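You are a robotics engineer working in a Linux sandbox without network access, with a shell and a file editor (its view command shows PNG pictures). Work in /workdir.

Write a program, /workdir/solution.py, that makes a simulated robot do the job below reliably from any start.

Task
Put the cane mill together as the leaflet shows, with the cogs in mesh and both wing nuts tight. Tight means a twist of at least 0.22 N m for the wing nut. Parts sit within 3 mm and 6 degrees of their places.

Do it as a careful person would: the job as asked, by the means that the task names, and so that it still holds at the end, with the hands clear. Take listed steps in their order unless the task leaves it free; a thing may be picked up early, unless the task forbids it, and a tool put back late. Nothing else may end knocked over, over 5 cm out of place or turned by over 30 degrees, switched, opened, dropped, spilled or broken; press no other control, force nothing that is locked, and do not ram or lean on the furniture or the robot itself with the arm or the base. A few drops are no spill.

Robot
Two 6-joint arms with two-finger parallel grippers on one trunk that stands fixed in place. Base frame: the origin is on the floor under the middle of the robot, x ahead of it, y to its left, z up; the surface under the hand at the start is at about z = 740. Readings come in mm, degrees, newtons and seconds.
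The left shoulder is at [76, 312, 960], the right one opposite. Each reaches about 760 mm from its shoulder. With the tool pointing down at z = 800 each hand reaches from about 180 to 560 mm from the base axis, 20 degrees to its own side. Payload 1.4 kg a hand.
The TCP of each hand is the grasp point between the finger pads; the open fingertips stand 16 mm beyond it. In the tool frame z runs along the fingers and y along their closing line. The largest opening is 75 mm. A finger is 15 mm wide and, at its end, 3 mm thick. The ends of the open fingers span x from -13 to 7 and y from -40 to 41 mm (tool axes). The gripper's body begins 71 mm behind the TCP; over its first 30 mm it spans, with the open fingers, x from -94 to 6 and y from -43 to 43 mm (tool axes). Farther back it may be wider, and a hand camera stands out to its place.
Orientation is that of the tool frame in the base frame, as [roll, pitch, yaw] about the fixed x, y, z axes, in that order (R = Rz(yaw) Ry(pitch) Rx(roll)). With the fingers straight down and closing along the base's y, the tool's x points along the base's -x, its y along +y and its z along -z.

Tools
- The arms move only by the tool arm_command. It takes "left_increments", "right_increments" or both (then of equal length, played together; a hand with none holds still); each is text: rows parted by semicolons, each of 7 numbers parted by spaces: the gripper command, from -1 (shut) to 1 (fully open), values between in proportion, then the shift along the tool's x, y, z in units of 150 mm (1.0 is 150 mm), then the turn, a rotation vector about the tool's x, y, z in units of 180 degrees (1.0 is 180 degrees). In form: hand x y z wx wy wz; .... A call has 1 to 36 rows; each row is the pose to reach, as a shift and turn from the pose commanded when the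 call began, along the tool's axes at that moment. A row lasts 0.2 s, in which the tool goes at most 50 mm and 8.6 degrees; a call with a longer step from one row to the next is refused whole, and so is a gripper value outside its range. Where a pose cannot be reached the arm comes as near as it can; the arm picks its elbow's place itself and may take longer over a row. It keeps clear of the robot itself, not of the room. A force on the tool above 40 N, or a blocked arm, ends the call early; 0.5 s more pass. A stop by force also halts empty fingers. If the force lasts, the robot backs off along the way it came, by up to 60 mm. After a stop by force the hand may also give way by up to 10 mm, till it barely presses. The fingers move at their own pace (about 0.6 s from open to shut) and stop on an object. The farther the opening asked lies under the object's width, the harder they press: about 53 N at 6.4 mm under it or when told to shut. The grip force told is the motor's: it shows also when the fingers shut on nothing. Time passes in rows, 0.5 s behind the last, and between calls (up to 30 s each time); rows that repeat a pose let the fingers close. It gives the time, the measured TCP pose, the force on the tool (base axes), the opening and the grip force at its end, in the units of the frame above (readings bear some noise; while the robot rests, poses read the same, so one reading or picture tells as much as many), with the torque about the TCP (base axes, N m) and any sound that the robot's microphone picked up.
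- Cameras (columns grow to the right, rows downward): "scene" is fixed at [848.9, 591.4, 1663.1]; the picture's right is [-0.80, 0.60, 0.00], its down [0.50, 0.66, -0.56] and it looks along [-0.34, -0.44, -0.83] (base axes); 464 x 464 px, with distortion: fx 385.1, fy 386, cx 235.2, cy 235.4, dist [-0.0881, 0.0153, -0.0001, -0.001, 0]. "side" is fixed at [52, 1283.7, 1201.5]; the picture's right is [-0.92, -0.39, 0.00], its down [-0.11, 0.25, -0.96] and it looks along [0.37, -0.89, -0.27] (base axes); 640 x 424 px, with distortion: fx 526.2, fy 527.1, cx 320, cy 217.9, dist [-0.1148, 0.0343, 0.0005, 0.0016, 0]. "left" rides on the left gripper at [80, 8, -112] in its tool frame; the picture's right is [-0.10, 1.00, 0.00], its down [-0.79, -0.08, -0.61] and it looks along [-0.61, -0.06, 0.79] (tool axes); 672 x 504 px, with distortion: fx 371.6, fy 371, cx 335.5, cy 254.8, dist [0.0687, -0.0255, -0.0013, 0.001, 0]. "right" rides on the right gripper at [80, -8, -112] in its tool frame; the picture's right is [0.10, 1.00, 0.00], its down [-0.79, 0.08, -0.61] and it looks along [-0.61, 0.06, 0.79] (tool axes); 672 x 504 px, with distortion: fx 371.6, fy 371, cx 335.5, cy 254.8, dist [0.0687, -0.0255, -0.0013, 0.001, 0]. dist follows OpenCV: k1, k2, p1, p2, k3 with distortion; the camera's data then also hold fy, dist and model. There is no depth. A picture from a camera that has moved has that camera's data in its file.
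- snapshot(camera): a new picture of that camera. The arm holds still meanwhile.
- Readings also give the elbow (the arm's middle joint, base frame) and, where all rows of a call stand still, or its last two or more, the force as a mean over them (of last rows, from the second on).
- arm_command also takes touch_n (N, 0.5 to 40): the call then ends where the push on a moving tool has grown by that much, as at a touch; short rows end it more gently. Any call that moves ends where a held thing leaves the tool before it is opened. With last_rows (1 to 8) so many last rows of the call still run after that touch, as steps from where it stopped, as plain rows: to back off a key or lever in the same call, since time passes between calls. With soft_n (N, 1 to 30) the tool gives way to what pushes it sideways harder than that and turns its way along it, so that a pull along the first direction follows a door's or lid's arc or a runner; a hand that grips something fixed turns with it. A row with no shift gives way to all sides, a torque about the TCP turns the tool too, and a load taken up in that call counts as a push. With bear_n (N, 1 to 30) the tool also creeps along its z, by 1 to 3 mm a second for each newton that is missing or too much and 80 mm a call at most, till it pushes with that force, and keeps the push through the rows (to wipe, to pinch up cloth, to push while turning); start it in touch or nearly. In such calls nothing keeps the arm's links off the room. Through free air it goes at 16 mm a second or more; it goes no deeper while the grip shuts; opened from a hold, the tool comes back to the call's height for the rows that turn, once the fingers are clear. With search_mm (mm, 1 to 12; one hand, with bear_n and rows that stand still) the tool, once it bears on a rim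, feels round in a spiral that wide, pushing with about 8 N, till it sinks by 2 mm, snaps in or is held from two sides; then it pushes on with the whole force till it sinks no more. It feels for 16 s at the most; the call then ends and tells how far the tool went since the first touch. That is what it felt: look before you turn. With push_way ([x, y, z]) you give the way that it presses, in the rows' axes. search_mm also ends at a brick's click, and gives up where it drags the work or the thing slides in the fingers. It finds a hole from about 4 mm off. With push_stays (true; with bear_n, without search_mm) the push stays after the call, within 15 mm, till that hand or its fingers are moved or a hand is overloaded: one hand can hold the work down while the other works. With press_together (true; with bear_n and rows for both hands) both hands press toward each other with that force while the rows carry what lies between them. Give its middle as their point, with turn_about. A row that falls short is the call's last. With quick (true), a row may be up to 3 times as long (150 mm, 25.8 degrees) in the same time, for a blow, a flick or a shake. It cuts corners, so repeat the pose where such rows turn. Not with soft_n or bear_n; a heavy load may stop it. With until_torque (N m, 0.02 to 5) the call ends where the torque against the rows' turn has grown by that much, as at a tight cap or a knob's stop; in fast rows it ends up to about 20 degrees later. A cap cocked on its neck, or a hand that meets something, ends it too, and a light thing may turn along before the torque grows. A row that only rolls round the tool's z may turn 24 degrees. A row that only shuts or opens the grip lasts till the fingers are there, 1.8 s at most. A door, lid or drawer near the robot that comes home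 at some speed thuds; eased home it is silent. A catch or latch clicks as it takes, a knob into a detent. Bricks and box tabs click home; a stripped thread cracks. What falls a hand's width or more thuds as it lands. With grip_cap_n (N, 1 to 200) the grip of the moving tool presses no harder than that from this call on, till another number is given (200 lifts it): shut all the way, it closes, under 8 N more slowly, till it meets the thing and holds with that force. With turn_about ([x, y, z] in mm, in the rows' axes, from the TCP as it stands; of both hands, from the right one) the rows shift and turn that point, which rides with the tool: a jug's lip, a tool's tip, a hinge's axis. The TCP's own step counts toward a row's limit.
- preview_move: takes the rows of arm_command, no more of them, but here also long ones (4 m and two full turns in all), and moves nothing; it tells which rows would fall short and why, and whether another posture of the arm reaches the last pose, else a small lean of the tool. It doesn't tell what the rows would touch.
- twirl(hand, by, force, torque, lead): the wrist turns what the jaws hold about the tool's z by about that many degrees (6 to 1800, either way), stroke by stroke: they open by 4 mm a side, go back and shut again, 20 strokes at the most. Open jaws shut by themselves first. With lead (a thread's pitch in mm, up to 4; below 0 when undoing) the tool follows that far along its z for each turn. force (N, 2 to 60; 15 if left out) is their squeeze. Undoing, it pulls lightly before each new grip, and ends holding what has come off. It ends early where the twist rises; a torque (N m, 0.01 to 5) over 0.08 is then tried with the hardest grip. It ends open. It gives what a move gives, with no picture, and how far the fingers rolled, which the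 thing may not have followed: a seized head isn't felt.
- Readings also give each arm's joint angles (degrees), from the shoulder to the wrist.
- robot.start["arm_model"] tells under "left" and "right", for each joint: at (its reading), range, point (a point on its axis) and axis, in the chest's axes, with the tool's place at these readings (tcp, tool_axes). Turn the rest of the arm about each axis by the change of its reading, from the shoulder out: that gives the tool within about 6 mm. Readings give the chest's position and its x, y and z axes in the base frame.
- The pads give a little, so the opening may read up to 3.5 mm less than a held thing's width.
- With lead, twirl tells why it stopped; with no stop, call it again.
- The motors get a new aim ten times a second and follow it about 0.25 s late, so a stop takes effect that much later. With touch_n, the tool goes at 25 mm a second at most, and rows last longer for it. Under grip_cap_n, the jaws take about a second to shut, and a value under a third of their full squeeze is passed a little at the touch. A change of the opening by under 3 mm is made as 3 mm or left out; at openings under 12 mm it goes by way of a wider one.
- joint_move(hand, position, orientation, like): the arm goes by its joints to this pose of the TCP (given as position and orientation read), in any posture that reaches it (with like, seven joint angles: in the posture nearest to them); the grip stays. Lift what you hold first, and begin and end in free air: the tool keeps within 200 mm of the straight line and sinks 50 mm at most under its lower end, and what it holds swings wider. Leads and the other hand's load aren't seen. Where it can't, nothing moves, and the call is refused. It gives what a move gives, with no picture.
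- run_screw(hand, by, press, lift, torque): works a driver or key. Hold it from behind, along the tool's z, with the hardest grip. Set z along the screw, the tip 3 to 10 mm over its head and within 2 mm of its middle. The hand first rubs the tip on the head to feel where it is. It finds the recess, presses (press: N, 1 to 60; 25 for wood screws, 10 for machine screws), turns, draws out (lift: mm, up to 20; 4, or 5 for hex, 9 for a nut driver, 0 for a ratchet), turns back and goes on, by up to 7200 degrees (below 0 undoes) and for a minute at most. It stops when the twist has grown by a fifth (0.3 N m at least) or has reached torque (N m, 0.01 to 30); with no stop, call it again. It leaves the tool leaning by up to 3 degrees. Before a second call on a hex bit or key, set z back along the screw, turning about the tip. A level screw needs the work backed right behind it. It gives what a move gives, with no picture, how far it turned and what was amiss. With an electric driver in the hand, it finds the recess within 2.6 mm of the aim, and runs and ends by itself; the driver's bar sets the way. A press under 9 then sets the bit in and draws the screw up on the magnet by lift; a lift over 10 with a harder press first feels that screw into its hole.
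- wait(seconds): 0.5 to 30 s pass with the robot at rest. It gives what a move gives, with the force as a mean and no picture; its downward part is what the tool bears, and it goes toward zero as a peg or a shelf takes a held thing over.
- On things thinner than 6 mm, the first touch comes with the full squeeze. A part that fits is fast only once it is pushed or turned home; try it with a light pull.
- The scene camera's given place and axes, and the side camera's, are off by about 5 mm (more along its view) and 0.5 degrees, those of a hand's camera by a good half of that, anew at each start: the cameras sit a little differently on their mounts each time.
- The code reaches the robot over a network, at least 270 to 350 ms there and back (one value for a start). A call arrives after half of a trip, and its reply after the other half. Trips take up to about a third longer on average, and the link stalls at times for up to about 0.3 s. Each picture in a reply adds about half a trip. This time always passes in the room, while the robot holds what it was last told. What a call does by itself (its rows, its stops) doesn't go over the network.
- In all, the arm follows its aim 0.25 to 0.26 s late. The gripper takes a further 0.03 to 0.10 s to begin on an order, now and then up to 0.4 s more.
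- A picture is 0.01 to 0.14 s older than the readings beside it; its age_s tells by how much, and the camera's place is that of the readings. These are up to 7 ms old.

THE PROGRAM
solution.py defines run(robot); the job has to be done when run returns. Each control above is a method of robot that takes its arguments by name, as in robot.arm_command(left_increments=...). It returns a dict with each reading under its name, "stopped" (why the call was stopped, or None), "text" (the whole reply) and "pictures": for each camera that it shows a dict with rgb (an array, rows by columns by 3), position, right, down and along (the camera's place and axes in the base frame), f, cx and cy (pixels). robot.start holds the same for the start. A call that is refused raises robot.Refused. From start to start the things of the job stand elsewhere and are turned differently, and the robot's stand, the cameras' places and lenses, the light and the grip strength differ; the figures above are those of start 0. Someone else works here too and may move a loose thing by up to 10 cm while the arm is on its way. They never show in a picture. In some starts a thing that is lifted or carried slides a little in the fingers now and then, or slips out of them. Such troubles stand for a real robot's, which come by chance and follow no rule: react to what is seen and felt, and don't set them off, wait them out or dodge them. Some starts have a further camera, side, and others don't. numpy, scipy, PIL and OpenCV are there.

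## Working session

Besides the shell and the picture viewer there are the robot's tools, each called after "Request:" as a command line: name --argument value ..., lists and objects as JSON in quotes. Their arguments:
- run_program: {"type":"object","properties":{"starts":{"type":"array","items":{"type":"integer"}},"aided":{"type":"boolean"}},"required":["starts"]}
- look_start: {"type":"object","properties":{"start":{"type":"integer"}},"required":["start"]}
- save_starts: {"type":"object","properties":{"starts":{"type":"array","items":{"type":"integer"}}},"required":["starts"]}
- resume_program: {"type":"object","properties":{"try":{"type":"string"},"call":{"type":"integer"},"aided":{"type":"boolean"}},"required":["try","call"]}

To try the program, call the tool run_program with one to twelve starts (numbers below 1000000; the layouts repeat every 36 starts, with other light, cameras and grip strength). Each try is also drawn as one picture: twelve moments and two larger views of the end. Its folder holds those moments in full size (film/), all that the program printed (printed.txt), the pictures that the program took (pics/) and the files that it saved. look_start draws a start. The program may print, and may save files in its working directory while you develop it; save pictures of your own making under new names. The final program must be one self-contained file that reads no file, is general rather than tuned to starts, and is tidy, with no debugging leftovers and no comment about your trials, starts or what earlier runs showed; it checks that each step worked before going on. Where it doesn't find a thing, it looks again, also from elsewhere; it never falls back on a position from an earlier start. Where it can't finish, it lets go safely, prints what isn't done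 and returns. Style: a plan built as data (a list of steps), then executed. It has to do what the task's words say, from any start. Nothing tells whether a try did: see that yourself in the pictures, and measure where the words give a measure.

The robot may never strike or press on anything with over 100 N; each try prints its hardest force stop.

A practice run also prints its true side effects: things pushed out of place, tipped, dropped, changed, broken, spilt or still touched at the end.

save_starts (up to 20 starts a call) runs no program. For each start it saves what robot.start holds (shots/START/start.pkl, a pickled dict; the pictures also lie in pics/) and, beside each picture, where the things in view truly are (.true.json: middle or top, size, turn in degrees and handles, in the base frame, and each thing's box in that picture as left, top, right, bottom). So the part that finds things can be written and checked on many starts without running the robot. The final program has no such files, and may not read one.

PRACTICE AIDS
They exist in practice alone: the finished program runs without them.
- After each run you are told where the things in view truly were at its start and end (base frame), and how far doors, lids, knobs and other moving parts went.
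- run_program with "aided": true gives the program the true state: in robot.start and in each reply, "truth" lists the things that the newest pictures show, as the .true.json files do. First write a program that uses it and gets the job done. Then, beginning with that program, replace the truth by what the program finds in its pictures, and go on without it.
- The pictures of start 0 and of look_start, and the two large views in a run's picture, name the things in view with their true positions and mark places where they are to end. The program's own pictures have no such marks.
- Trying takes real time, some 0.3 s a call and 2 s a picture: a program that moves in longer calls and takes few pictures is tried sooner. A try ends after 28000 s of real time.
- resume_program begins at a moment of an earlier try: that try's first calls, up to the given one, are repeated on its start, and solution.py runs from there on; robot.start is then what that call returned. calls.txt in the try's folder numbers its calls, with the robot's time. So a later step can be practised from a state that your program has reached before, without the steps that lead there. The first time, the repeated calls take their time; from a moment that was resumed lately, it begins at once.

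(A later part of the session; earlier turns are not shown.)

```bash
cd /workdir; cat src/l_relay.py src/m_nut.py src/y_plan.py
```

```text
# ------------------------------------------------------------- setting a part down on the way

def resting_places(cell, thing, stance, period):
    """Poses in this stance, turned in various ways, on free table near the middle."""
    others, skin = cell.besides(thing), thing.model.skin(9)
    spots = sorted(itertools.product(range(330, 640, 20), range(-440, 441, 40)),
                   key=lambda spot: norm(np.subtract(spot, cell.bed.pose((0, -155, 0))[:2]) * (1.5, 1)))
    for yaw in range(0, period, 30):
        turned = upright(0, 0, TABLE, cell.bed.pose.yaw + yaw) @ stance
        for spot in spots:
            pose = turned.shifted((*(spot - turned(thing.model.middle)[:2]), 0))
            points = pose(skin)
            if points[:, 0].min() > NEAR_EDGE + 25 and all(
                    other.model.gaps(other.pose.inv()(points)).min() > 28 for other in others):
                yield pose
                break


def plan_carry(cell, step, things):
    """The next carry of one of the things, and whether it leads to the step's place or to a stop on the table.

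    At a stop the thing changes hands, is turned, or is stood up by a quarter turn.
    """
    @functools.lru_cache(None)
    def stops(thing, lying):
        period = 360 if lying else PERIODS.get(thing.kind, 30) * (not thing.kind.endswith("roller"))
        return [pose for stance in STANCES[thing.kind][lying:][:1] for pose in resting_places(cell, thing, stance, period)]

    @functools.lru_cache(None)
    def onward(thing, start, count):
        """The best first carry from this pose by way of so many stops at the most, at the cost of the whole way."""
        if not count:
            return cheapest(plan_hold(cell, cell.arms[hand], thing, start, cell.bed.pose @ step.place, step)
                            for hand in step.hands)
        best = onward(thing, start, count - 1)
        if not best or best.cost > (30 if start.tilt > 45 else 13):
            for stop in stops(thing, False) + stops(thing, start.tilt > 45 and start is thing.pose):
                rest = onward(thing, stop, count - 1)
                if rest and (not best or rest.cost + 4 < best.cost):
                    hold = cheapest(plan_hold(cell, arm, thing, start, stop) for arm in cell.arms.values())
                    weight = 0.3 if start.tilt < 45 else 0.8
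                    best = cheapest([best, hold and hold._replace(cost=rest.cost + 2 + weight * hold.cost, final=False)])
        return best

    for count in range(4):
        best = cheapest(onward(thing, thing.pose, count) for thing in things)
        if best and (best.cost < 13 or count > 1 or count and best.cost < 40):
            return best
    raise Lost(things[0], "lies so that no hand can carry it")


def set_down(cell, arm, goal):
    """Carries the held thing to the goal on the table and lets go of it there."""
    thing = arm.held
    goal = goal.shifted(UP * (TABLE - goal(thing.model.corners)[:, 2].min()))
    tool = goal @ arm.grasp.inv()
    cell.make_way(arm, [tool])
    cell.go(arm, cell.way_out(arm, tool.shifted(UP * 40)))
    arm.slide(tool.shifted(UP * 14), 50, learn=False)
    arm.slide(tool.shifted(UP * -2), 15, push=Push(-1.5 * UP), learn=False)
    note("down", goal)
    let_go(cell, arm, goal)
    if goal.tilt > 3:
        rests = examine(cell, thing)
    else:
        rests = pin_down(cell.picture(arm), thing, cell.besides(thing), 8, 8, DEPTHS) > 0.3
    note("rests", rests, thing.pose.minus(goal))
    if not rests:
        raise Lost(thing, "has not stayed where it was set down")


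def set_aside(cell, arm):
    """Frees the hand by setting what it holds on the table."""
    thing = arm.held
    for stance in STANCES[thing.kind]:
        for pose in resting_places(cell, thing, stance, 360):
            tool = pose @ arm.grasp.inv()
            if arm.room(tool) > 3 and cell.clearances(arm, [arm.posture_for(tool)], cell.besides(thing), 75)[0] > 0:
                return set_down(cell, arm, pose)


def fit_part(cell, step):
    """Builds in a part of the step's kind. One that has been dropped is taken first."""
    for _ in range(7):
        things = sorted(cell.loose(step.kind), key=lambda thing: thing.pose.p[0])
        for thing in things:
            if in_place(cell, step, thing):
                seat, period = cell.bed.pose @ step.place, PERIODS.get(thing.kind, 1)
                thing.seat = seat @ upright(0, 0, 0, period * round((thing.pose.yaw - seat.yaw) / period))
                if thing.kind in LANDMARKS:
                    thing.pose = upright(*(thing.pose.p + seat.p)[:2] / 2, seat.p[2], thing.pose.yaw)
                return thing
        strays = [thing for thing in things if thing.pose.tilt > 10 or thing.pose.p[2] > TABLE + 12]
        hold = plan_carry(cell, step, strays or things[:3])
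        note("plan", hold.final, hold.arm.name, hold.cost, (hold.goal @ hold.tool).R[:, 2] * 10, hold.grip.point)
        seize(cell, hold)
        lift(cell, hold.arm)
        note("took", hold.arm.width, np.array(hold.arm.reply[hold.arm.name + "_wrist_force"]), hold.arm.grasp.inv().p - hold.tool.p)
        checkpoint(step.name + "_held", goal=hold.goal)
        if hold.final:
            put(cell, hold.arm, step, hold.goal)
        else:
            set_down(cell, hold.arm, hold.goal)
    raise Trouble(f"the {step.kind} cannot be brought to its place")


def fit_crank(cell, step):
    """Builds in the crank, turned as the square end of the drive roller stands."""
    roller = cell.built[step.onto[0]]
    find_square(cell, roller)
    spin = upright(0, 0, 0, wrap(roller.pose.yaw - cell.bed.pose.yaw, 90))
    roller.seat = Pose(roller.seat.p, rot_z(roller.pose.yaw))
    return fit_part(cell, step._replace(place=step.place @ spin))


# ------------------------------------------------------------------- turning a part in its place

def find_turn(views, thing, scene, spins):
    """Fits a thing that may have turned about its axis by one of these angles; returns how well it shows."""
    start, found = thing.pose, []
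    for spin in spins:
        thing.pose = start @ upright(0, 0, 0, spin)
        fit(views, [thing], scene, {thing: loose(0.6, 0.6, 1, 0, 0, 8)}, (6, 4, 3, 2, 1.5, 1))
        found.append((edge_support(views, thing, scene)[0] - 0.0005 * abs(spin), thing.pose))
        if found[-1][0] > 0.6:
            break
    support, thing.pose = max(found, key=lambda pair: pair[0])
    return support


def square_up(cell, step):
    """Looks how a part that is built in is turned, and turns it till it stands as the leaflet shows."""
    thing, riders = cell.built[step.onto[0]], [cell.built[name] for name in step.onto[1:]]
    seat, period = cell.bed.pose @ step.place, PERIODS[step.kind]
    spins = sorted(range(-min(period // 2, 60), min(period // 2, 60) + 1, 3 if period > 180 else 15), key=abs)
    for count, swing in enumerate((0, 30, -30, 15, -15, 0)):
        before = thing.pose
        view = cell.face(cell.arms[step.hands[0]], thing.pose(thing.model.middle), 230, 20, swing)
        support = find_turn([view], thing, cell.besides(*riders), spins)
        angle = wrap(seat.yaw - thing.pose.yaw, period)
        note("square", support, angle)
        if support < 0.3:
            thing.pose = before
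            continue
        for rider in riders:
            rider.pose = thing.pose @ before.inv() @ rider.pose
        if abs(angle) < (3 if step.kind == "post" else 1.4 + 0.6 * count):
            return thing
        hold = cheapest(plan_hold(cell, arm, thing, thing.pose, thing.pose, step) for arm in cell.arms.values())
        if not hold:
            break
        arm = hold.arm
        seize(cell, hold)
        angle = wrap(seat.yaw - (arm.tool @ arm.grasp).yaw, period)
        arm.follow(arm.arc(arm.tool, thing.pose.p, angle, 15), learn=False)
        let_go(cell, arm, Pose(thing.pose.p, rot_z((arm.tool @ arm.grasp).yaw)))
    raise Trouble(f"the {step.kind} does not stand square")


# ---------------------------------------------------------------------- tightening a wing nut
# The hand cannot stand upright over a rod. It leans and goes round the rod, stroke by stroke.

SWEEP, THREAD = 130.0, 1.25             # degrees of the longest stroke; mm per turn
NUT_GAPE, NUT_SQUEEZE = 58.0, 16.0      # the light grip gives way if the nut seats in a quick stroke
WING_PLAY = 23.0                        # degrees that the wings can turn between fingers that hold the hub
SEATED, TIGHT = 0.3, 0.5                # N m as read, with friction: the twist that ends a stroke, and the last one


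def stroke_length(wings, near_seat):
    """How far before its end a stroke begins, given how far before that end the wings point.

    Where the fingers cannot lie along the wings, they shut so that they drive the nut on, or,
    near its seat, on the ends of the wings.
    """
    wings = (wings - 30) % 180 + 30
    return wings if wings < SWEEP else wings - 84 if near_seat else SWEEP


def tighten(cell, step):
    """Runs a wing nut down its rod, and twists it until it is tight."""
    arm, nut, axis = cell.arms[step.hands[0]], cell.built[step.onto[0]], cell.bed.pose(step.place.p)
    middle = np.degrees(np.arctan2(*(axis - arm.shoulder)[1::-1]))
    last, near_seat = middle - SWEEP / 2, False

    def height():
        return nut.pose.p[2] - axis[2]

    def hand(heading, rise=0.0):
        return upright(*axis, heading) @ Grip((0, 0, max(height() + 8.5, 10) + rise), 0, TIP).tool(0, pitch)

    def heading():
        return wrap(arm.tool.yaw + 180)

    def first():
        return last + stroke_length(nut.pose.yaw - last, near_seat)

    def twist():
        return arm.reply[arm.name + "_moment"][2]

    def go_round(goal, pace, **options):
        return arm.follow(arm.arc(hand(heading()), axis, goal - heading(), pace), learn=False, **options)

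    def look():
        nut.pose = upright(*axis[:2], nut.pose.p[2], nut.pose.yaw)
        support = find_turn(cell.look(arm), nut, cell.things, (0, 15, 30, -15, 50, 70, 90, -40, -65))
        note("nut", support, nut.pose.p - axis, nut.pose.yaw, heading(), arm.tool(TIP) - axis)
        if support < 0.15:
            arm.slide(hand(middle, 30), 50, learn=False)
            raise Lost(nut, "is not to be seen on its rod")

    def stroke():
        """Turns the gripped nut to the end of the sweep; tells whether it has come to resist."""
        start, ahead = heading(), wrap(nut.pose.yaw - heading(), 180)
        ahead = ahead if arm.width > 39 else np.clip(ahead, -WING_PLAY, WING_PLAY)
        stopped = go_round(last, 14 if near_seat else 55, until_torque=SEATED, quick=not near_seat)
        nut.pose = upright(*nut.pose.p + UP * (heading() - start) * THREAD / 360, heading() + ahead)
        note("stroke", start, ahead, heading(), arm.width, twist() * 100, stopped and stopped[20:70])
        return "torque" in (stopped or "") or twist() > TIGHT

    def holds_twist():
        arm.slacken()
        arm.grip(0, grip_cap_n=200)
        start = heading()
        for asked in np.arange(0.6, 2.5, 0.25) * TIGHT:
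            arm.press(Push(twist=-asked))
            note("twist", asked * 100, heading(), arm.width, (arm.sent - arm.posture - arm.bias)[3:], np.array(arm.reply[arm.name + "_moment"]) * 100, np.array(arm.reply[arm.name + "_wrist_force"]))
            if start - heading() > 12 or arm.width < 13:
                break
            if twist() > TIGHT:
                return True
        return False

    for pitch in range(15, 37, 2):
        if min(arm.room(hand(last + turned, 5)) for turned in (0, SWEEP)) > 6:
            break
    note("pitch", pitch, last)
    cell.other(arm).watching = False
    cell.make_way(arm, [hand(last + turned) for turned in (0, SWEEP / 2, SWEEP)])
    cell.go(arm, hand(middle, 35), opening=NUT_GAPE, rest=2)
    look()
    arm.slide(hand(middle), 30, learn=False)
    for _ in range(36):
        go_round(first(), 70, quick=True, rest=2)
        look()
        near_seat = near_seat or height() < 1.5
        if abs(first() - heading()) > 5:
            go_round(first(), 60)
        if abs(hand(0)(TIP)[2] - arm.tool(TIP)[2]) > 3:
            arm.sink(TIP, hand(0)(TIP)[2], 25)
        arm.grip(0, grip_cap_n=NUT_SQUEEZE)
        note("gripped", arm.width)
        askew = 19 < arm.width < 39
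        resists = askew or stroke()
        near_seat, tight = near_seat or resists, resists and not askew and height() < 4 and holds_twist()
        arm.slacken(NUT_GAPE)
        if tight:
            break
    go_round(middle, 70)
    arm.slide(hand(middle, 35), 50, learn=False)
    if not tight:
        raise Trouble("the wing nut does not get tight")
    return nut


# ---------------------------------------------------------------------------------- the plan

LEFT, MIDDLE, RIGHT = HOLES
LEFT_ROD, RIGHT_ROD = RODS
PLAN = [
    Step("strainer", fit_part, "strainer", upright(*RECESS, -9.8), 9.8, let_go=4),
    Step("left lower bush", fit_part, "bush", upright(LEFT, 0, -10.5), 10.5, let_go=4),
    Step("middle lower bush", fit_part, "bush", upright(MIDDLE, 0, -10.5), 10.5, let_go=4),
    Step("right lower bush", fit_part, "bush", upright(RIGHT, 0, -10.5), 10.5, let_go=4),
    Step("right post", fit_part, "post", upright(RIGHT_ROD, 0, 0), 114),
    Step("left post", fit_part, "post", upright(LEFT_ROD, 0, 0), 114),
    Step("right roller", fit_part, "side roller", upright(RIGHT, 0, -7.2, 15), 14.7, ("right lower bush",)),
    Step("drive roller", fit_part, "drive roller", upright(MIDDLE, 0, -7.2), 14.7, ("middle lower bush",), via=(-9, 0, 0)),
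    Step("left roller", fit_part, "side roller", upright(LEFT, 0, -7.2, 15), 14.7, ("left lower bush",), via=(-7, 0, 0)),
    Step("left post square", square_up, "post", upright(LEFT_ROD, 0, 0), onto=("left post",), hands=("left",)),
    Step("right post square", square_up, "post", upright(RIGHT_ROD, 0, 0), onto=("right post",), hands=("right",)),
    Step("guide", fit_part, "guide", upright(26, -44, 0), 10),
    Step("beam", fit_part, "beam", upright(0, 0, 82), 32, via=(0, 0, 56)),
    Step("right wing nut", fit_part, "wing nut", upright(RIGHT_ROD, 0, 107.5, 160), 6.5, twist=90, hands=("right",)),
    Step("right wing nut tight", tighten, "wing nut", upright(RIGHT_ROD, 0, 100), onto=("right wing nut",), hands=("right",)),
    Step("left wing nut", fit_part, "wing nut", upright(LEFT_ROD, 0, 107.5, 115), 6.5, twist=90, hands=("left",)),
    Step("left wing nut tight", tighten, "wing nut", upright(LEFT_ROD, 0, 100), onto=("left wing nut",), hands=("left",)),
    Step("right upper bush", fit_part, "bush", upright(RIGHT, 0, 89.5), 15.5, ("right roller", "beam"), let_go=4),
    Step("middle upper bush", fit_part, "bush", upright(MIDDLE, 0, 89.5), 48.5, ("drive roller", "beam"), let_go=4),
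    Step("left upper bush", fit_part, "bush", upright(LEFT, 0, 89.5), 15.5, ("left roller", "beam"), let_go=4),
    Step("crank", fit_crank, "crank", upright(MIDDLE, 0, 123.3), 14.7, ("drive roller",)),
    Step("crank square", square_up, "crank", upright(MIDDLE, 0, 123.3), onto=("crank",), hands=("right",)),
    Step("grip", fit_part, "grip", upright(PIN, 0, 131.5), 31, ("crank",)),
    Step("crank still square", square_up, "crank", upright(MIDDLE, 0, 123.3), onto=("crank", "grip"), hands=("right",)),
]


def undone(cell):
    return [step for step in PLAN if step.name not in cell.built]


def carry_out(cell, step):
    """Tries one step. After a trouble it frees the hands; a step whose part has gone astray counts as not done."""
    try:
        find_missing(cell)
        cell.built[step.name] = step.work(cell, step)
    except (Trouble, cell.robot.Refused) as trouble:
        print(f"{step.name}: {trouble}")
        if isinstance(trouble, Lost):
            cell.things.remove(trouble.thing)
            cell.missing.append(trouble.thing)
            cell.built = {name: thing for name, thing in cell.built.items() if thing is not trouble.thing}
        free_hands(cell)


def assemble(cell):
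    """Works through the plan, always at its first step that is not done."""
    tries = collections.Counter()
    while undone(cell):
        step = undone(cell)[0]
        tries[step.name] += 1
        if tries[step.name] > 7:
            raise Trouble(f"the step '{step.name}' keeps failing")
        note(step.name)
        carry_out(cell, step)
        checkpoint(step.name)


def free_hands(cell):
    for arm in cell.arms.values():
        with contextlib.suppress(Trouble, cell.robot.Refused):
            if arm.held:
                set_aside(cell, arm)
            cell.withdraw(arm)


def run(robot):
    cell = Cell(robot)
    try:
        survey(cell)
        assemble(cell)
    except (Trouble, robot.Refused, ArithmeticError, ValueError) as trouble:
        print(f"Giving up: {trouble}")
    free_hands(cell)
    for arm in cell.arms.values():
        with contextlib.suppress(Trouble, robot.Refused):
            cell.park(arm)
    print("Not done: " + ", ".join(step.name for step in undone(cell)) if undone(cell) else "The cane mill is together.")
```

```bash
cd /workdir; cat dev/lib.py dev/harness.py dev/x2.py dev/t10.py dev/t6.py dev/fake.py dev/ed.py
```

```text
"""loads the source pieces as one namespace"""
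import glob,sys,os
os.environ.setdefault('OPENBLAS_NUM_THREADS','1')
for _f in sorted(glob.glob('/workdir/src/[a-y]_*.py')): exec(compile(open(_f).read(),_f,'exec'),globals())
sys.path.insert(0,'/workdir/dev')
import pickle
from mont import mont
np.set_printoptions(suppress=True,linewidth=200,precision=2)
def overlay(view,things,scene=None,s=2,crop=None,cols=None,pad=25,size=None):
    allp=[]
    for t in things:
        p,tn,w=visible_edges(view,t,scene or things)
        allp.append(view.project(t.pose(p))[0])
    if crop=='auto':
        a=np.vstack(allp) if sum(map(len,allp)) else np.array([[300,200.]]);c=(a.min(0)+a.max(0))/2;r=(a.max(0)-a.min(0)).max()/2+pad;crop=(c[0]-r,c[1]-r,c[0]+r,c[1]+r)
    x0,y0,x1,y1=crop or (0,0,*view.size)
    if size: s=size/(x1-x0)
    M=np.array([[s,0,-x0*s],[0,s,-y0*s]],float)
    im=cv2.warpAffine(np.ascontiguousarray(view.rgb[:,:,::-1]),M,(int(round((x1-x0)*s)),int(round((y1-y0)*s))),flags=cv2.INTER_CUBIC)
    for k,uv in enumerate(allp):
        for u in uv: cv2.circle(im,tuple(int(v) for v in (u-[x0,y0])*s*16),16,(cols or [(255,0,255),(255,255,0),(0,255,255)])[k%len(cols or 'abc')],-1,cv2.LINE_AA,4)
    return im
def dimfit(views,build,D,free,cams=None,reaches=(4,3,2,1.5,1,1,.8,.8),prior=3.0,camsig=(1,.2),verbose=True,poses=None):
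    """build(D)->list of things (or build(D,i) per view); fits D[free] and camera poses"""
    P0=[v.pose for v in views];D0=dict(D);n=len(free);nc=len(views) if cams else 0
    for reach in reaches:
        T=build(D);Td=[build({**D,k:D[k]+1e-3}) for k in free]
        H=np.zeros((n+6*nc,)*2);g=np.zeros(n+6*nc);res=[]
        for i,v in enumerate(views):
            Ti=T[i] if isinstance(T[0],list) else T;Tdi=[x[i] if isinstance(T[0],list) else x for x in Td]
            for j,t in enumerate(Ti):
                if getattr(t,'passive',False):continue
                p,tn,w=t.model.edges(t.pose.inv()(v.pose.p));k=w>0;P=t.pose(p);k[k]=v.shows(P[k],Ti)
                if k.sum()<3:continue
                uv,nn,off,conf=match_edges(v,P[k],tn[k]@t.pose.R.T,reach);sl=edge_slopes(v,P[k],nn)
                J=np.zeros((k.sum(),n+6*nc))
                for a,x in enumerate(Tdi):
                    p2=x[j].pose(x[j].model.edges(x[j].pose.inv()(v.pose.p))[0])
                    if len(p2)==len(P):
                        d=(p2[k]-P[k])/1e-3
                        if len(d) and abs(d).max()<20:J[:,a]=(d*sl).sum(1)
                if cams:J[:,n+6*i:n+6*i+6]=-step_slopes(sl,P[k],v.pose.p)
                W=w[k]*conf/(1+(off/(0.5*reach))**2)**2/0.5**2
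                H+=J.T@(J*W[:,None]);g+=J.T@(W*off);res.append(off[conf>.5])
        pw=np.r_[np.full(n,prior**-2.),np.tile([camsig[0]**-2.]*3+[camsig[1]**-2.]*3,nc)]
        e=np.r_[[D[k]-D0[k] for k in free],np.ravel([v.pose.minus(p) for v,p in zip(views,P0)][:nc])]
        H+=np.diag(pw);d=np.linalg.solve(H,g-pw*e)
        for a,k in enumerate(free):D[k]+=d[a]
        for i in range(nc):views[i].pose=views[i].pose.nudged(d[n+6*i:n+6*i+6])
    sd=np.sqrt(np.diag(np.linalg.inv(H)))
    if verbose:print('med|res|',np.median(abs(np.concatenate(res))).round(3),' '.join(f'{k}={D[k]:.2f}({s:.2f})' for k,s in zip(free,sd)))
    return D
import json
def load(run):
    d=glob.glob(f'/workdir/runs/{run}')[0];D=pickle.load(open(d+'/log.pkl','rb'));D['dir']=d
    D['views']=[e for e in D['log'] if e['k']=='view'];D['moves']=[e for e in D['log'] if e['k']=='move']
    fs=sorted((f for f in glob.glob(d+'/pics/*.png') if not os.path.basename(f).startswith('000') and ('left' in f or 'right' in f)),key=lambda f:int(os.path.basename(f).split('_')[0]))
    for e,f in zip(D['views'][::-1],fs[::-1]):e['file']=f
    return D
def getview(D,e):
    f=e['file'];p=json.load(open(f[:-3]+'json'));p['rgb']=cv2.imread(f)[:,:,::-1]
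    v=View(p);v.pose=Pose(e['p'],e['R']);v.screens=[(hand_model(round(e['width'])),Pose(*e['mount']).inv(),1.5)];return v
def things_of(L): return [Thing(k,Pose(p,R)) for k,p,R in L if k in MODELS]
NAMES={'brass bush':'bush','long drive roller':'drive roller','side roller':'side roller','mill post':'post','green top beam':'beam','cane guide':'guide','juice strainer':'strainer','red crank':'crank','crank grip':'grip'}
def truth(s,bed=None):
    T=json.load(open(f'/workdir/shots/{s%36}/pics/000_scene.true.json'));T=T.get('things',T);out=[]
    W=(bed@upright(520,40,774,-90).inv()) if bed else Pose()
    for t in T:
        k=NAMES[t['name']];p=upright(*t['centre'][:2],t['foot_top_z'][0],t['yaw'])
        if k=='crank':p=p@upright(-57.5,0,0)
        out.append(Thing(k,W@p))
    R=[t for t in out if t.kind=='drive roller']
    if R: out.append(Thing('rack',R[0].pose@upright(0,0,-6,90)))
    return out
def survey_views(D):
    V=[]
    for e in D['views']:
        v=getview(D,e)
        if abs(v.on_level([[336,120]],774)[0][1])>220:V.append(v)
    return V
"""logging around the source pieces; exec'd into the solution namespace"""
import time,pickle,traceback,sys
LOG=[];T0=time.time()
_send,_snap=Arm.send,Arm.snapshot
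def send(self,commands,opening=None,**o):
    q0=self.posture;r=_send(self,commands,opening,**o)
    p=self.reply;n=self.name
    LOG.append(dict(k='move',arm=n,t=p['t'],rows=len(commands),q0=q0,q=self.posture,sent=self.sent,ways=self.ways.copy(),bias=self.bias.copy(),band=self.band.copy(),width=self.width,held=self.held and self.held.kind,tool=self.tool.p,toolR=self.tool.R,
      force=p.get(n+'_mean force',p[n+'_wrist_force']),moment=p[n+'_moment'],text=[l for l in p['text'].split('\n') if not l.startswith(('left_','right_','chest','t:','left joints','right joints'))],caller=[f.name for f in traceback.extract_stack(limit=5)[:-1]],call=self.robot.n))
    for k in p:
        if 'reach' in k or 'sound' in k or 'heard' in k: print('!!',k,p[k])
    if r:print('      stopped',r[:90],[v for k,v in p.items() if 'first touch' in k])
    return r
def snapshot(self):
    v=_snap(self)
    for e in [e for e in LOG if 'view' in e][:-20]:freeze(e)
    LOG.append(dict(k='view',arm=self.name,view=v,q=self.posture,width=self.width,call=self.robot.n,t=self.reply['t'],mount=(self.mount.p,self.mount.R),p0=(v.pose.p,v.pose.R),caller=[f.name for f in traceback.extract_stack(limit=5)[:-1]]));return v
def freeze(e):
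    v=e.pop('view');e.update(p=v.pose.p,R=v.pose.R,things=getattr(v,'things',None))
Arm.send,Arm.snapshot=send,snapshot
class Counted:
    def __init__(s,r):s.r=r;s.n=0;s.start=r.start;s.Refused=r.Refused
    def __getattr__(s,k):
        f=getattr(s.r,k)
        def g(**a):
            s.n+=1;return f(**a)
        return g
def dump(cell):
    out=[]
    for e in LOG:
        e=dict(e)
        if 'view' in e:freeze(e)
        out.append(e)
    pickle.dump(dict(log=out,arms={n:dict(errors=a.errors) for n,a in cell.arms.items()},things=[(t.kind,t.pose.p,t.pose.R) for t in cell.things],bed=cell.bed and (cell.bed.pose.p,cell.bed.pose.R)),open('log.pkl','wb'))
    print('real',round(time.time()-T0),'cpu',round(time.process_time()),'MB',__import__('resource').getrusage(0).ru_maxrss//1000)

_fit=fit
def fit(views,things,scene,spreads,reaches,rider=None):
    r=_fit(views,things,scene,spreads,reaches,rider)
    for v in views:
        d=dict(getattr(v,'td',{}));d.update({id(t):(t.kind,t.pose.p,t.pose.R) for t in things});v.td=d;v.things=list(d.values())
    return r
def say(*a):print(*[np.round(x,1) if isinstance(x,(np.ndarray,float,np.floating)) else x for x in a])
def _pk(v):return ('P',v.p,v.R) if isinstance(v,Pose) else v
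def _up(v):return Pose(v[1],v[2]) if isinstance(v,tuple) and v and isinstance(v[0],str) and v[0]=='P' else v
def save(cell,name,**more):
    T=cell.things;A={n:{k:_pk(v) for k,v in a.__dict__.items() if k not in('robot','reply','held','first_picture')}|{'held':T.index(a.held) if a.held else None} for n,a in cell.arms.items()}
    pickle.dump(dict(call=cell.robot.n,built={k:T.index(t) for k,t in cell.built.items()},things=[{k:_pk(v) for k,v in t.__dict__.items() if k!='model' and not isinstance(v,Thing)} for t in T],arms=A,more={k:_pk(v) for k,v in more.items()}),open(f'cp_{name}.pkl','wb'))
def restore(robot,path):
    S=pickle.load(open(glob.glob(path)[0],'rb'));robot=Counted(robot);robot.n=S['call'];c=Cell.__new__(Cell);c.robot=robot;c.dice=np.random.default_rng(1);c.things=[];c.missing=[];c.arms={}
    for d in S['things']:
        t=Thing(d['kind'],None);t.__dict__.update({k:_up(v) for k,v in d.items()});c.things.append(t)
    c.bed=c.things[0];c.built={k:c.things[i] for k,i in S['built'].items()}
    for n,d in S['arms'].items():
        a=c.arms[n]=Arm.__new__(Arm);a.span=0;a.swing=0.;a.__dict__.update({k:_up(v) for k,v in d.items()});a.robot=robot;a.held=None if d['held'] is None else c.things[d['held']];a.read(robot.start);a.first_picture=getattr(a,'first_picture',None) or json.load(open(os.path.dirname(glob.glob(path)[0])+f'/pics/000_{n}.json'))|{'rgb':np.zeros((504,672,3),np.uint8)};a.span=a.span or a.width
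    return c,{k:_up(v) for k,v in S['more'].items()}
_print=print
def print(*a):
    with open('notes.txt','a') as f:_print(*a,file=f)
CELL=[]
def note(what,*a):
    cell=CELL[0];B=cell.bed.pose.R if cell.bed else np.eye(3);out=[]
    for x in a:
        if isinstance(x,Pose):
            arm=[r for r in cell.arms.values() if r.held][0];d=(arm.tool@arm.grasp).minus(x);out+=[np.r_[d[:3]@B],np.r_[d[3:]@B],'F',np.array(arm.reply[arm.name+'_wrist_force'])]
        elif isinstance(x,np.ndarray):out.append(x)
        elif isinstance(x,tuple):out+=[round(float(y),2) for y in x]
        else:out.append(x)
    say('   ',cell.robot.n,round(max(r.reply['t'] for r in cell.arms.values())),what,*out)
_cinit=Cell.__init__
def cinit(self,robot):_cinit(self,robot);CELL[:]=[self]
Cell.__init__=cinit
_restore=restore
def restore(robot,path):
    c,M=_restore(robot,path);CELL[:]=[c];return c,M
def checkpoint(name,**more):save(CELL[0],name.replace(' ','_'),**more)
def guarded(cell,f):
    try:f()
    except Trouble as t:say('TROUBLE',t,cell.robot.n)
    except Exception:print(traceback.format_exc())
    finally:dump(cell)
def start_no():
    import re;m=re.search(r'start(\d+)',os.getcwd());return int(m.group(1)) if m else -1
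STEP={s.name:s for s in PLAN}
def steps(cell,first=None,last=None):
    N=[s.name for s in PLAN]
    for step in PLAN[N.index(first) if first else 0:N.index(last)+1 if last else None]:
        if step.name in cell.built:continue
        say(step.name);carry_out(cell,step);checkpoint(step.name)
def strip_test(cell):
    global TIGHT,note
    TIGHT=1.3;n0=note;seen=[]
    def note(what,*a):
        n0(what,*a)
        if what=='twist':seen.append(1);print('      ',[l for l in cell.arms['left'].reply['text'].split('\n') if not l.startswith(('left_','right_','chest','t:','left joints','right joints'))])
        if what=='nut' and seen:raise Trouble('test over')
    try:tighten(cell,STEP['left wing nut tight'])
    except Trouble as t:say(t)
    cell.arms['left'].slacken(58);cell.arms['left'].slide(cell.arms['left'].tool.shifted(UP*35),50,learn=False)
def finish(cell):
    free_hands(cell)
    for a in cell.arms.values():cell.park(a)
_carry=carry_out
def carry_out(cell,step):
    if max(r.reply['t'] for r in cell.arms.values())>LIMIT:raise Trouble('practice time is up')
    _carry(cell,step)
LIMIT=2600
def full(robot,after=None):
    cell=Cell(Counted(robot));guarded(cell,lambda:(survey(cell),checkpoint('survey'),assemble(cell),after and after(cell),finish(cell)))
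"""planner dry run for strays: t10.py 'step,step' n [seed]"""
from fake import *
import time
exec(open('x2.py').read())
rng=np.random.default_rng(int(sys.argv[3]) if len(sys.argv)>3 else 0)
for name in sys.argv[1].split(','):
  for si,st in enumerate(STANCES[STEP[name].kind]):
    if si==0:continue
    for n in range(int(sys.argv[2])):
        s=int(rng.integers(36));c=Cell(Fake(s));c.bed=Thing('bed',upright(520,40,774,-90));c.things=[c.bed]+truth(s)+[Thing('wing nut',upright(330,-250-60*k,740,s*37+50*k)) for k in (0,1)];o=[];t0=time.time()
        try:
          for step in PLAN:
            if step.work not in(fit_part,fit_crank):continue
            t=c.loose(step.kind)[0]
            if step.name==name:break
            t.seat=t.pose=c.bed.pose@step.place
        except IndexError:continue
        home=t.pose.p[:2]
        for _ in range(200):
            u=rng.uniform()**2;p=home*(1-u)+u*vec(520,40)+rng.normal(0,30,2);t.pose=upright(*p,740,rng.uniform(0,360))@st
            if min(x.model.gaps(x.pose.inv()(t.pose(t.model.skin(5)))).min() for x in c.besides(t))>0:break
        gap=min(x.model.gaps(x.pose.inv()(t.pose(t.model.skin(5)))).min() for x in c.besides(t))
        o.append('%s gap%.0f'%(t.pose.p[:2].round(),gap))
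        for _ in range(6):
            try:h=plan_carry(c,step,[t])
            except Trouble:o.append('NONE');break
            z=(t.pose@h.tool).R;y=(h.goal@h.tool).R;hd=lambda R:np.degrees(np.arctan2(-R[0,1],R[1,1]));pi=lambda R:np.degrees(np.arcsin(-R[2,0]))
            o.append('g%s%s p%.0f>%.0f h%.0f>%.0f c%.0f %s'%(GRIPS[t.kind].index(h.grip),h.arm.name[0],pi(z),pi(y),hd(z),hd(y),h.cost,'DONE' if h.final else 'T%.0f'%h.goal.tilt))
            if h.final:break
            g=h.goal;S=min(STANCES[t.kind],key=lambda S:abs(S.tilt-g.tilt)+100*(t.kind=='bush' and 60<S.tilt<80))
            if abs(S.tilt-g.tilt)>3:
                ax=np.cross(UP,g.R[:,2]);g=g.turned_about(g(t.model.middle),turn(ax/norm(ax)*(S.tilt-g.tilt)));g=g.shifted(UP*(740-g(t.model.corners)[:,2].min()))
            t.pose=g
        print(name,'T%.0f'%st.tilt,s,'%.0fs'%(time.time()-t0),' | '.join(o),flush=True)
from fake import *
os.chdir('/tmp')
exec(open('/workdir/dev/harness.py').read());exec(open('/workdir/dev/x2.py').read());print=_print
FRICTION*=1e-6;STIFFNESS*=50
c=Cell(Counted(Fake(4)));c.bed=Thing('bed',upright(520,40,774,-90));c.things=[c.bed]+truth(4)+[Thing('wing nut',upright(330,-300-60*k,740,50*k)) for k in (0,1)];L,R=c.arms.values()
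for a in (L,R):a.bias*=0;c.go(a,Pose((370,400*a.side,970),aimed(0,5)))
import lib;lib.pin_down=lambda *a:1;lib.fit=lambda *a:0;lib.find_slide=lambda *a:0;lib.note=note;lib.checkpoint=checkpoint;lib.edge_support=lambda *a:(.7,99);lib.confirmation=lambda *a:.7;lib.search=lambda *a:0
_g=Arm.grip
def grip(s,o,**k):_g(s,W[0] if o==0 else o)
Arm.grip=grip;W=[0];_t=seize
def seize(c,h):W[0]=h.grip.width;_t(c,h)
lib.seize=seize
_f=Arm.follow
def follow(s,*a,**k):
    r=_f(s,*a,**k)
    return 'x'*20+'torque' if 'until_torque' in k and not k['quick'] else r
Arm.follow=follow
Arm.press=lambda s,p:s.reply.update({s.name+"_moment":[0,0,-p.twist]}) if p.twist else s.sink(TIP,s.tool(TIP)[2]-4)
I=list(map(int,sys.argv[1:]))
for i,st in enumerate(PLAN[:max(I)+1]):
    if i in I:steps(c,st.name,st.name)
    elif st.work is fit_part:t=c.loose(st.kind)[0];t.seat=t.pose=c.bed.pose@st.place;c.built[st.name]=t
if 'crank' in c.built:
    c.built['crank'].pose=c.built['crank'].pose@upright(0,0,0,12);square_up(c,STEP['crank square'])
free_hands(c)
"""a kinematic stand-in for the robot, for dry runs"""
from lib import *
class Fake:
    class Refused(Exception):pass
    def __init__(s,n):
        s.start=pickle.load(open(f'/workdir/shots/{n}/start.pkl','rb'));s.r=dict(s.start);s.rows=0;s.calls=0
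        s.cmd={h:Pose(s.r[h+'_position'],Rotation.from_euler('xyz',s.r[h+'_orientation'],degrees=True).as_matrix()) for h in('left','right')}
    def arm_command(s,**a):
        for h in s.cmd:
            if h+'_increments' in a:
                rows=np.array([r.split() for r in a[h+'_increments'].split(';')],float);s.rows+=len(rows);s.calls+=1
                P=[Pose(r[1:4]*150,turn(r[4:]*180)) for r in rows]
                for x,y in zip([Pose()]+P,P):
                    d=y.minus(x)/(3 if a.get('quick') else 1);assert norm(d[:3])<50 and norm(d[3:])<8.6
                s.cmd[h]=s.cmd[h]@P[-1];s.r[h+'_position']=list(s.cmd[h].p);s.r[h+'_orientation']=Rotation.from_matrix(s.cmd[h].R).as_euler('xyz',degrees=True);s.r[h+'_width']=(rows[-1,0]+1)*37.5
        s.r.update(stopped=None,text='');return dict(s.r)
    def snapshot(s,camera): return dict(s.r)

    def joint_move(s,hand,position,orientation,like):
        s.cmd[hand]=Pose(position,Rotation.from_euler('xyz',orientation,degrees=True).as_matrix());s.r[hand+'_position']=position;s.r[hand+'_orientation']=orientation;return dict(s.r)
import os;os.chdir('/workdir')
def sub(f,a,b,n=1):
    s=open(f).read();assert s.count(a)>=1,(f,a);open(f,'w').write(s.replace(a,b,n))
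def between(f,a,b,new):
    s=open(f).read();i=s.index(a);j=s.index(b,i) if b else len(s);open(f,'w').write(s[:i]+new+s[j:])
```

```bash
cd /workdir; for d in runs/028*; do echo $d $(tail -1 $d/notes.txt) $(stat -c '%w %y' $d/notes.txt | cut -c12-19,47-55); done; nproc; free -g; ls runs/028_start21 | head -80 | tr '\n' ' '; ls runs/028_start21/pics | wc -l; wc -l runs/028_start21/calls.txt
```

```text
runs/028_start15 real 4731 cpu 182 MB 363 14:05:51 15:22:03
runs/028_start2 real 873 cpu 190 MB 370 14:06:17 14:17:44
runs/028_start21 real 5109 cpu 203 MB 372 14:05:57 15:28:21
runs/028_start28 real 4851 cpu 188 MB 377 14:06:38 15:24:47
runs/028_start49 real 6336 cpu 236 MB 377 14:06:01 15:48:47
runs/028_start59 real 4233 cpu 195 MB 367 14:06:44 15:14:32
runs/028_start66 real 4710 cpu 200 MB 370 14:06:44 15:22:28
runs/028_start8 real 1855 cpu 131 MB 382 14:07:09 14:34:53
2
               total        used        free      shared  buff/cache   available
Mem:               3           0           3           0           0           3
Swap:              0           0           0
calls.txt cp_beam.pkl cp_beam_held.pkl cp_crank.pkl cp_crank_held.pkl cp_crank_square.pkl cp_crank_still_square.pkl cp_drive_roller.pkl cp_drive_roller_held.pkl cp_grip.pkl cp_grip_held.pkl cp_guide.pkl cp_guide_held.pkl cp_left_lower_bush.pkl cp_left_lower_bush_held.pkl cp_left_post.pkl cp_left_post_held.pkl cp_left_post_square.pkl cp_left_roller.pkl cp_left_roller_held.pkl cp_left_upper_bush.pkl cp_left_upper_bush_held.pkl cp_left_wing_nut.pkl cp_left_wing_nut_held.pkl cp_left_wing_nut_tight.pkl cp_middle_lower_bush.pkl cp_middle_lower_bush_held.pkl cp_middle_upper_bush.pkl cp_middle_upper_bush_held.pkl cp_right_lower_bush.pkl cp_right_lower_bush_held.pkl cp_right_post.pkl cp_right_post_held.pkl cp_right_post_square.pkl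 cp_right_roller.pkl cp_right_roller_held.pkl cp_right_upper_bush.pkl cp_right_upper_bush_held.pkl cp_right_wing_nut.pkl cp_right_wing_nut_held.pkl cp_right_wing_nut_tight.pkl cp_strainer.pkl cp_strainer_held.pkl cp_survey.pkl film film.png log.pkl notes.txt pics printed.txt solution.py 548
1091 runs/028_start21/calls.txt
```

```bash
cd /workdir; cut -c1-170 runs/028_start21/notes.txt | head -150
```

```text
    34 71 strainer
    34 71 plan True right 4.7 [ 3.8  3.2 -8.7] 0.0 0.0 18.0
    36 98 far 0.6 [ 533.8 -355.7  736.4]
    38 101 near 0.5 [ 534.2 -355.3  736.6]
    44 114 took 41.8 [ 0.8 -0.3 -1.3] [-0.4 -0.   0.1]
    48 128 staged [ 1.2 -3.3 28.5] [-0.4 -0.5  0.8] F [-3.2 -3.2  0. ]
    51 132 looked [ 0.8 -3.1 15.9] [-0.6 -0.4  0.5] F [-1.2 -0.7  1.4]
    52 136 aimed 0.6 1.0 [-2.6  2.6 18.1] [0.8 0.3 0.4] F [-0.9 -0.9 -0.3]
    53 138 sunk [ 0.3 -0.5  5.5] [-0.2 -0.6  0.4] F [-0.7 -2.1  0.9]
    54 140 pressed [ 1.2 -1.2  3.7] [-0.4 -0.8  0.4] F [-1.3 -0.9  6.9]
    55 141 home [ 0.1 -0.9  5.1] [ 0.1 -0.1  0.3] F [2.7 1.2 4.3]
    59 145 looked [ 2.2 -2.1 16.2] [-0.3 -0.5  0.2] F [-0.1 -0.5  1.2]
    60 149 aimed 0.5 1.0 [-3.1  2.6 18.7] [0.8 0.7 0.3] F [ 0.8  1.  -0.6]
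    61 151 sunk [ 0.1 -0.4  5.5] [-0.2 -0.3  0.2] F [-1.5 -0.8  1.1]
    62 153 pressed [ 0.9 -1.5 -0.8] [-0.6 -0.6  0.4] F [0.6 0.3 6.5]
    66 157 left [-0.9 -0.7 -1.  -0.3  0.3  0. ] 0.7 0.1 0.1 0.1 0.6 0.2
    66 157 left lower bush
    66 157 plan True left 4.3 [ 2.4 -0.9 -9.7] 0.0 0.0 17.0
    68 169 far 0.6 [465.9 368.7 737.7]
    70 171 near 0.6 [464.4 368.1 738.8]
    76 184 took 26.2 [-0.2 -0.5 -1.4] [ 0.2  0.  -0.4]
    82 206 staged [ -0.9 -17.6  45.6] [-0.2 -0.1  0.5] F [-3.8  1.7 -0.7]
    86 211 looked [-0.  -1.1 20.4] [-0.5  0.2 -0.1] F [-0.3  0.9  0.7]
    88 218 aimed 0.1 3.0 [ 1.5  3.4 20.9] [ 0.5 -0.1 -0.1] F [-1.  -0.3 -0.9]
    89 220 sunk [-0.2 -0.1  9.6] [-0.8  0.5 -0.1] F [-2.1  1.4  0.8]
    90 222 pressed [-0.5 -1.6  1.2] [-1.2  0.5 -0.2] F [ 0.5 -0.3  5.2]
    94 226 left [ 0.2 -0.2  0.3  0.3 -0.   0. ] 0.5 0.2 0.3 0.2 0.4 0.2
    94 226 middle lower bush
    94 226 plan True left 4.8 [ 3.  -1.7 -9.4] 0.0 0.0 17.0
    98 246 far 0.5 [407.2 350.1 739.2]
    100 248 near 0.6 [405.8 349.6 739.8]
    106 261 took 27.0 [-0.8  0.1 -2.2] [-2.  -0.3 -1.3]
    110 273 staged [ 1.1  0.8 31.4] [ 0.9 -0.7  0.7] F [-3.9  2.9 -0.4]
    113 277 looked [ 0.4  0.8 21.1] [-0.6  0.  -0.3] F [-4.1  3.2 -0.6]
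    114 281 aimed 0.2 4.0 [ 1.6  3.4 22.6] [-0.1 -0.2 -0.2] F [-4.2  2.3 -1. ]
    115 283 sunk [-0.3 -0.3 10.4] [-1.2  0.4 -0.2] F [-0.8  0.5 -0.4]
    116 285 pressed [-0.9 -1.8 -1. ] [-1.9  0.7 -0.3] F [-0.9  0.8  4.8]
    120 289 left [-0.5 -0.3  0.9 -0.2 -0.8  0. ] 0.5 0.3 0.3 0.1 0.4 0.1
    120 289 right lower bush
    120 289 plan True left 6.4 [ 4.7 -1.7 -8.7] 0.0 0.0 17.0
    123 304 far 0.5 [570.  366.  738.5]
    125 307 near 0.5 [569.5 364.2 738.5]
    131 320 took 26.0 [-1.   0.2 -1.9] [0.5 0.1 0.8]
    136 338 staged [-2.3  2.9 29.9] [-0.7  0.3 -0.2] F [-3.3  2.3 -0.2]
    139 342 looked [-3.7 -2.1 17.1] [-0.5  0.3  0.1] F [ 3.1 -1.5 -0.2]
    141 348 aimed 0.1 1.0 [ 1.5  2.1 18.5] [ 0.4 -0.9 -0.1] F [ 0.4  0.1 -0.4]
    142 351 sunk [-0.5 -0.7  8.5] [-0.5 -0.2 -0.1] F [-0.6  0.4  0.6]
    143 353 pressed [-1.  -1.5 -0.1] [-0.8  0.  -0.2] F [ 0.8 -1.1  4.6]
    147 356 left [-0.4  0.3  1.1  0.2  0.4 -0. ] 0.5 0.1 0.3 0.1 0.4 0.1
    147 356 right post
    147 356 plan True left 10.8 [ 7.7 -0.  -6.4] 0.0 0.0 56.0
    150 368 far 0.6 [562.7 493.  737.5]
    152 370 near 0.6 [563.  491.6 737.9]
    158 383 took 29.5 [ 0.4  1.4 -2.3] [ 0.4 -0.  -0.9]
    163 401 staged [  1.7   3.1 140.3] [-0.1 -0.4 -0.6] F [-1.9  2.4 -1.7]
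    166 404 looked [ -2.1   0.9 118.5] [ 0.1  0.3 -0.3] F [ 3.3 -3.6  1.2]
    168 411 aimed 0.2 0.0 [  0.7   0.5 116.7] [-0.2 -0.5 -0. ] F [ 0.7 -2.   0.1]
    169 413 sunk [  0.7   0.5 112.9] [-0.4 -0.3 -0. ] F [-2.1  2.4 -0.6]
    170 415 pressed [-0.8 -1.9 94.9] [-1.7  0.8  0. ] F [0.1 0.3 1.8]
    171 419 home [ 0.2 -0.6 -1.4] [-0.2  0.3  0.1] F [-0.6  0.   7.4]
    175 423 left [ 1.6 -0.1 -0.9  0.1  0.7  0.9] 0.6 0.4 0.4 0.0 0.5 0.2
    175 423 left post
    175 423 plan True left 6.0 [ 4.2 -0.  -9.1] 0.0 0.0 56.0
    178 434 far 0.8 [459.5 508.7 737.9]
    180 437 near 0.7 [459.6 508.3 737.8]
    187 451 took 29.5 [ 0.  -0.4 -1.6] [-0.9  0.   0.6]
    190 457 staged [ -1.1   2.1 142.6] [ 0.8 -0.  -0.7] F [-2.8  2.7 -2.3]
    193 460 looked [ -1.4  -0.5 121.2] [-0.1  0.2 -0.3] F [0.3 0.1 0.2]
    194 465 aimed 0.4 0.0 [  0.4   1.7 121.8] [ 0.3 -0.2 -0.4] F [-1.3  0.4 -1.1]
    195 467 sunk [  0.2   0.4 113.6] [-0.7  0.1 -0.5] F [-1.1  0.6  0. ]
    196 468 pressed [ -0.2  -0.5 100.1] [-1.9  0.5 -0.5] F [ 1.7 -0.7  0.3]
    197 472 home [-0.4 -0.7 -0.3] [-0.6  0.2  0.1] F [-1.1  0.6  9.7]
    201 477 left [-0.2  0.8 -0.4  0.  -0.2  0.5] 0.6 0.4 0.3 0.1 0.5 0.3
    201 477 right roller
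    201 477 plan True left 5.6 [ 5.8 -2.7 -7.7] 0.0 0.0 104.0
    204 485 far 0.6 [499.  276.3 744.3]
    206 488 near 0.6 [499.2 275.7 743.9]
    211 500 took 11.2 [ 0.2 -0.5 -5.2] [0. 0. 1.]
    215 510 staged [-3.6  0.1 42.3] [ 0.  -0.5 -0.4] F [-3.5  2.8 -2.8]
    218 513 looked [ 0.5  1.9 25. ] [ 0.1  0.  -0.2] F [ 0.5 -0.1 -1.6] [-0.4  0.3  1.1  0.1  0.4 -0. ]
    221 523 aimed 0.8 0.0 [ 1.1  2.6 25.3] [ 0.2 -0.1 -0.3] F [-2.2  1.2 -2.6]
    222 525 sunk [-1.1 -0.3 13.6] [-0.8  0.6 -0.3] F [-3.6  1.7 -2.1]
    223 527 pressed [-2.  -1.3  1.6] [-1.5  1.1 -0.3] F [ 0.5 -0.4 -1.3]
    227 531 left [ 0.4  0.8  0.9 -0.1  0.   1.3] 0.5 0.3 0.2 0.2 0.4 0.2
    227 531 drive roller
    227 531 plan True left 5.8 [ 4.3 -2.5 -8.7] 0.0 0.0 106.0
    230 540 far 0.6 [585.3 281.3 740.6]
    232 543 near 0.7 [585.7 280.6 741.3]
    238 556 took 11.2 [-0.5 -0.2 -3.5] [-0.4  0.2 -1.6]
    241 562 staged [-20.2  13.6  55.3] [-0.1 -0.6  0.3] F [-2.   1.6 -2.9]
    245 569 looked [-1.4 -1.3 23.6] [-0.2  0.3  0.3] F [-1.9  2.  -2.7] [-0.5  0.   0.9 -0.3 -0.8  0. ]
    248 578 aimed 1.0 0.0 [ 2.3  3.8 25.2] [ 0.7 -0.4  0.2] F [-1.2  0.8 -2.7]
    249 581 sunk [ 0.5  0.2 13.9] [-0.5  0.2  0.1] F [-1.1 -0.4 -1.8]
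    250 583 pressed [-0.3 -0.7  0.4] [-1.2  0.7  0.1] F [-0.9 -0.3  0.8]
    254 587 left [ 0.9  0.9  0.8 -0.3  0.1 -0. ] 0.5 0.2 0.2 0.2 0.5 0.3
    254 587 left roller
    254 587 plan True left 7.4 [ 6.4 -3.  -7.1] 0.0 0.0 104.0
    257 596 far 0.6 [672.2 287.6 740.2]
    259 599 near 0.5 [672.2 286.7 740.2]
    263 607 took 11.2 [ 0.2  1.  -3.8] [-0.9 -0.3  1.2]
    267 617 staged [-6.8 35.2 51.1] [-0.4  0.1 -0.4] F [ 3.6 -1.  -2.3]
    271 623 looked [-1.3 -0.9 24.1] [0.  0.2 0.2] F [-2.8  1.3 -2.3] [ 0.3  0.4  0.7  0.3  0.  -0. ]
    272 627 aimed 0.2 0.0 [ 1.5  3.6 26.9] [ 0.9 -0.3 -0. ] F [-0.2  0.4 -2.8]
    273 630 sunk [ 0.1  0.1 15.1] [-0.3  0.2 -0.1] F [-1.8  0.7 -0.7]
    274 632 pressed [-0.3 -1.2 14. ] [-0.6  0.4 -0.2] F [-1.1  0.1  4.9]
    278 635 looked [-0.4 -1.9 23.7] [-0.2  0.2  0.1] F [ 1.7 -1.5 -1.7] [ 0.1  0.9  0.8  0.1  0.1 -0. ]
    279 639 aimed 0.1 0.0 [ 1.8  4.2 26.5] [ 0.9 -0.2  0.1] F [ 0.  -0.4 -2.4]
    280 642 sunk [ 0.1  0.2 14.8] [-0.4  0.3  0.1] F [-1.4  0.5  0. ]
    281 644 pressed [-0.3 -1.1 13.7] [-0.7  0.5 -0.1] F [-2.2  1.9  4.5]
    285 647 looked [ 0.5 -0.6 24. ] [-0.2  0.1 -0. ] F [ 2.8 -1.  -3.1] [ 0.2  1.   0.9  0.1  0.2 -0. ]
    288 657 aimed 0.1 0.0 [ 0.2  2.7 25. ] [0.4 0.1 0.3] F [-0.6 -0.3 -3.3]
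    289 659 sunk [-1.5 -0.3 14.9] [-0.7  0.6  0.3] F [-0.9 -0.9 -1.5]
    290 661 pressed [-1.5 -1.5 13.8] [-0.9  0.7  0.2] F [-2.5  1.2  3.3]
    294 664 looked [-0.3 -1.  24.4] [-0.1  0.3 -0.2] F [ 2.9  0.  -2.2] [ 0.1  1.1  0.8 -0.   0.2 -0. ]
    297 674 aimed 1.0 0.0 [ 2.   3.7 26.4] [ 0.6 -0.2 -0.3] F [ 0.7 -0.2 -2.6]
    298 676 sunk [ 0.   0.2 14.9] [-0.5  0.4 -0.2] F [-0.3  1.2 -1.5]
    299 678 pressed [-0.5 -0.9 13.6] [-0.8  0.5 -0.2] F [-3.2  1.   4.4]
      stopped stopped in row 2 (left hand): it sank and bears again, or is held from two sides; the comm []
    301 692 searched [ -3.5 -12.5   2.5] [-0.7  2.1  1.2] F [-0.5  0.9 -1.9]
    302 694 home [-2.1 -9.2  1.3] [-1.2  0.5 -0. ] F [-5.7  2.2  5.6]
    306 698 looked [ 1.6 -0.3 25.4] [-0.  -0.4  0.1] F [ 0.   0.9 -0.8] [ 0.1  1.   0.8 -0.1  0.3 -0. ]
    309 708 aimed 1.3 0.0 [ 2.2  4.6 27.4] [ 0.9 -0.6  0.3] F [-0.8 -1.  -2.6]
    310 710 sunk [ 0.9  1.6 17.4] [-0.2 -0.1  0.3] F [-0.6  1.1  0.2]
    311 712 pressed [ 0.3  0.8 16.2] [-0.3  0.   0.3] F [-2.9  0.9  5.8]
    315 715 looked [ 0.   1.5 24.4] [ 1.  -0.5  0.4] F [ 0.   0.3 -0.9] [ 0.1  1.   0.7 -0.2  0.3 -0. ]
    318 725 aimed 1.1 0.0 [ 2.1  1.7 25.2] [ 1.  -0.9  0.1] F [-0.7 -0.6 -2.6]
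    319 727 sunk [ 0.7 -0.8 17. ] [ 0.2 -0.5  0.1] F [-2.8  1.2  0.1]
    320 729 pressed [ 0.3 -1.6 16.1] [-0.1 -0.3  0.1] F [-1.7  0.9  5.1]
      stopped stopped in row 2 (left hand): it sank and bears again, or is held from two sides; the comm []
    322 740 searched [-3.  -9.8  3. ] [-1.8 -0.4 -0.2] F [-0.5 -0.2 -0.1]
    323 741 home [-3.2 -9.   1.9] [-1.4  0.2 -0.1] F [-3.4  2.5  6.2]
    327 745 looked [ 0.2  1.2 25.3] [ 0.2 -0.5  0.2] F [-0.3  0.3 -1.2] [ 0.2  1.1  0.8 -0.2  0.3 -0. ]
    329 752 aimed 0.1 0.0 [ 2.9  4.7 27.2] [ 0.8 -1.   0. ] F [-0.6  0.3 -2.3]
    330 754 sunk [ 1.4  1.3 17.2] [-0.3 -0.5  0. ] F [-1.6  0.7 -0.3]
    331 756 pressed [ 1.1  0.1 15.9] [-0.5 -0.4 -0.1] F [-2.5  1.   6.2]
    335 760 looked [-2.4 -0.1 23.5] [-0.1 -0.1  0.3] F [ 2.2 -0.5 -2.4] [ 0.1  0.6  0.9 -0.1  0.3 -0. ]
    337 767 aimed 0.6 0.0 [ 0.6  3.3 25.6] [ 0.5 -0.6  0.2] F [-0.3  0.9 -2.6]
    338 769 sunk [-0.4  0.7 16.7] [-0.4 -0.2  0.2] F [-1.1  0.   0.5]
    339 771 pressed [-1.1 -0.7 15.6] [-0.7 -0.1  0.2] F [-1.8  1.9  4.7]
      stopped it fell short []
    341 789 searched [-3.7 -2.1 16.9] [-1.2  0.6  0.9] F [-1.2  0.9 -0.1]
    345 792 looked [ 0.   0.1 25.8] [ 0.4 -0.1  0.1] F [ 2.8 -1.3 -2.6] [ 0.4  0.   1.3 -0.1  0.4 -0. ]
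    348 802 aimed 1.3 0.0 [ 1.4  1.8 26.5] [ 0.8 -0.3  0.1] F [ 0.7 -0.7 -1.9]
    349 805 sunk [-0.4 -1.3 16.7] [-0.3  0.2  0.1] F [-1.6  1.   0. ]
    350 806 pressed [-0.9 -2.5 15.4] [-0.6  0.4  0. ] F [-2.5  0.3  4.8]
    354 810 looked [ 0.7 -0.3 26.8] [ 0.3 -0.3 -0.2] F [ 0.3  0.3 -1.7] [-0.2 -0.2  1.2 -0.1  0.3 -0. ]
    356 817 aimed 0.7 0.0 [ 1.5  5.1 28.3] [ 1.2 -0.5 -0. ] F [-0.3  0.3 -1.8]
    357 820 sunk [-0.   1.6 17.3] [ 0.   0.1 -0.1] F [-1.3  0.9 -1.3]
    358 822 pressed [-0.4  0.5 16.2] [-0.2  0.2 -0.2] F [-2.7  0.9  5.6]
      stopped it fell short []
```

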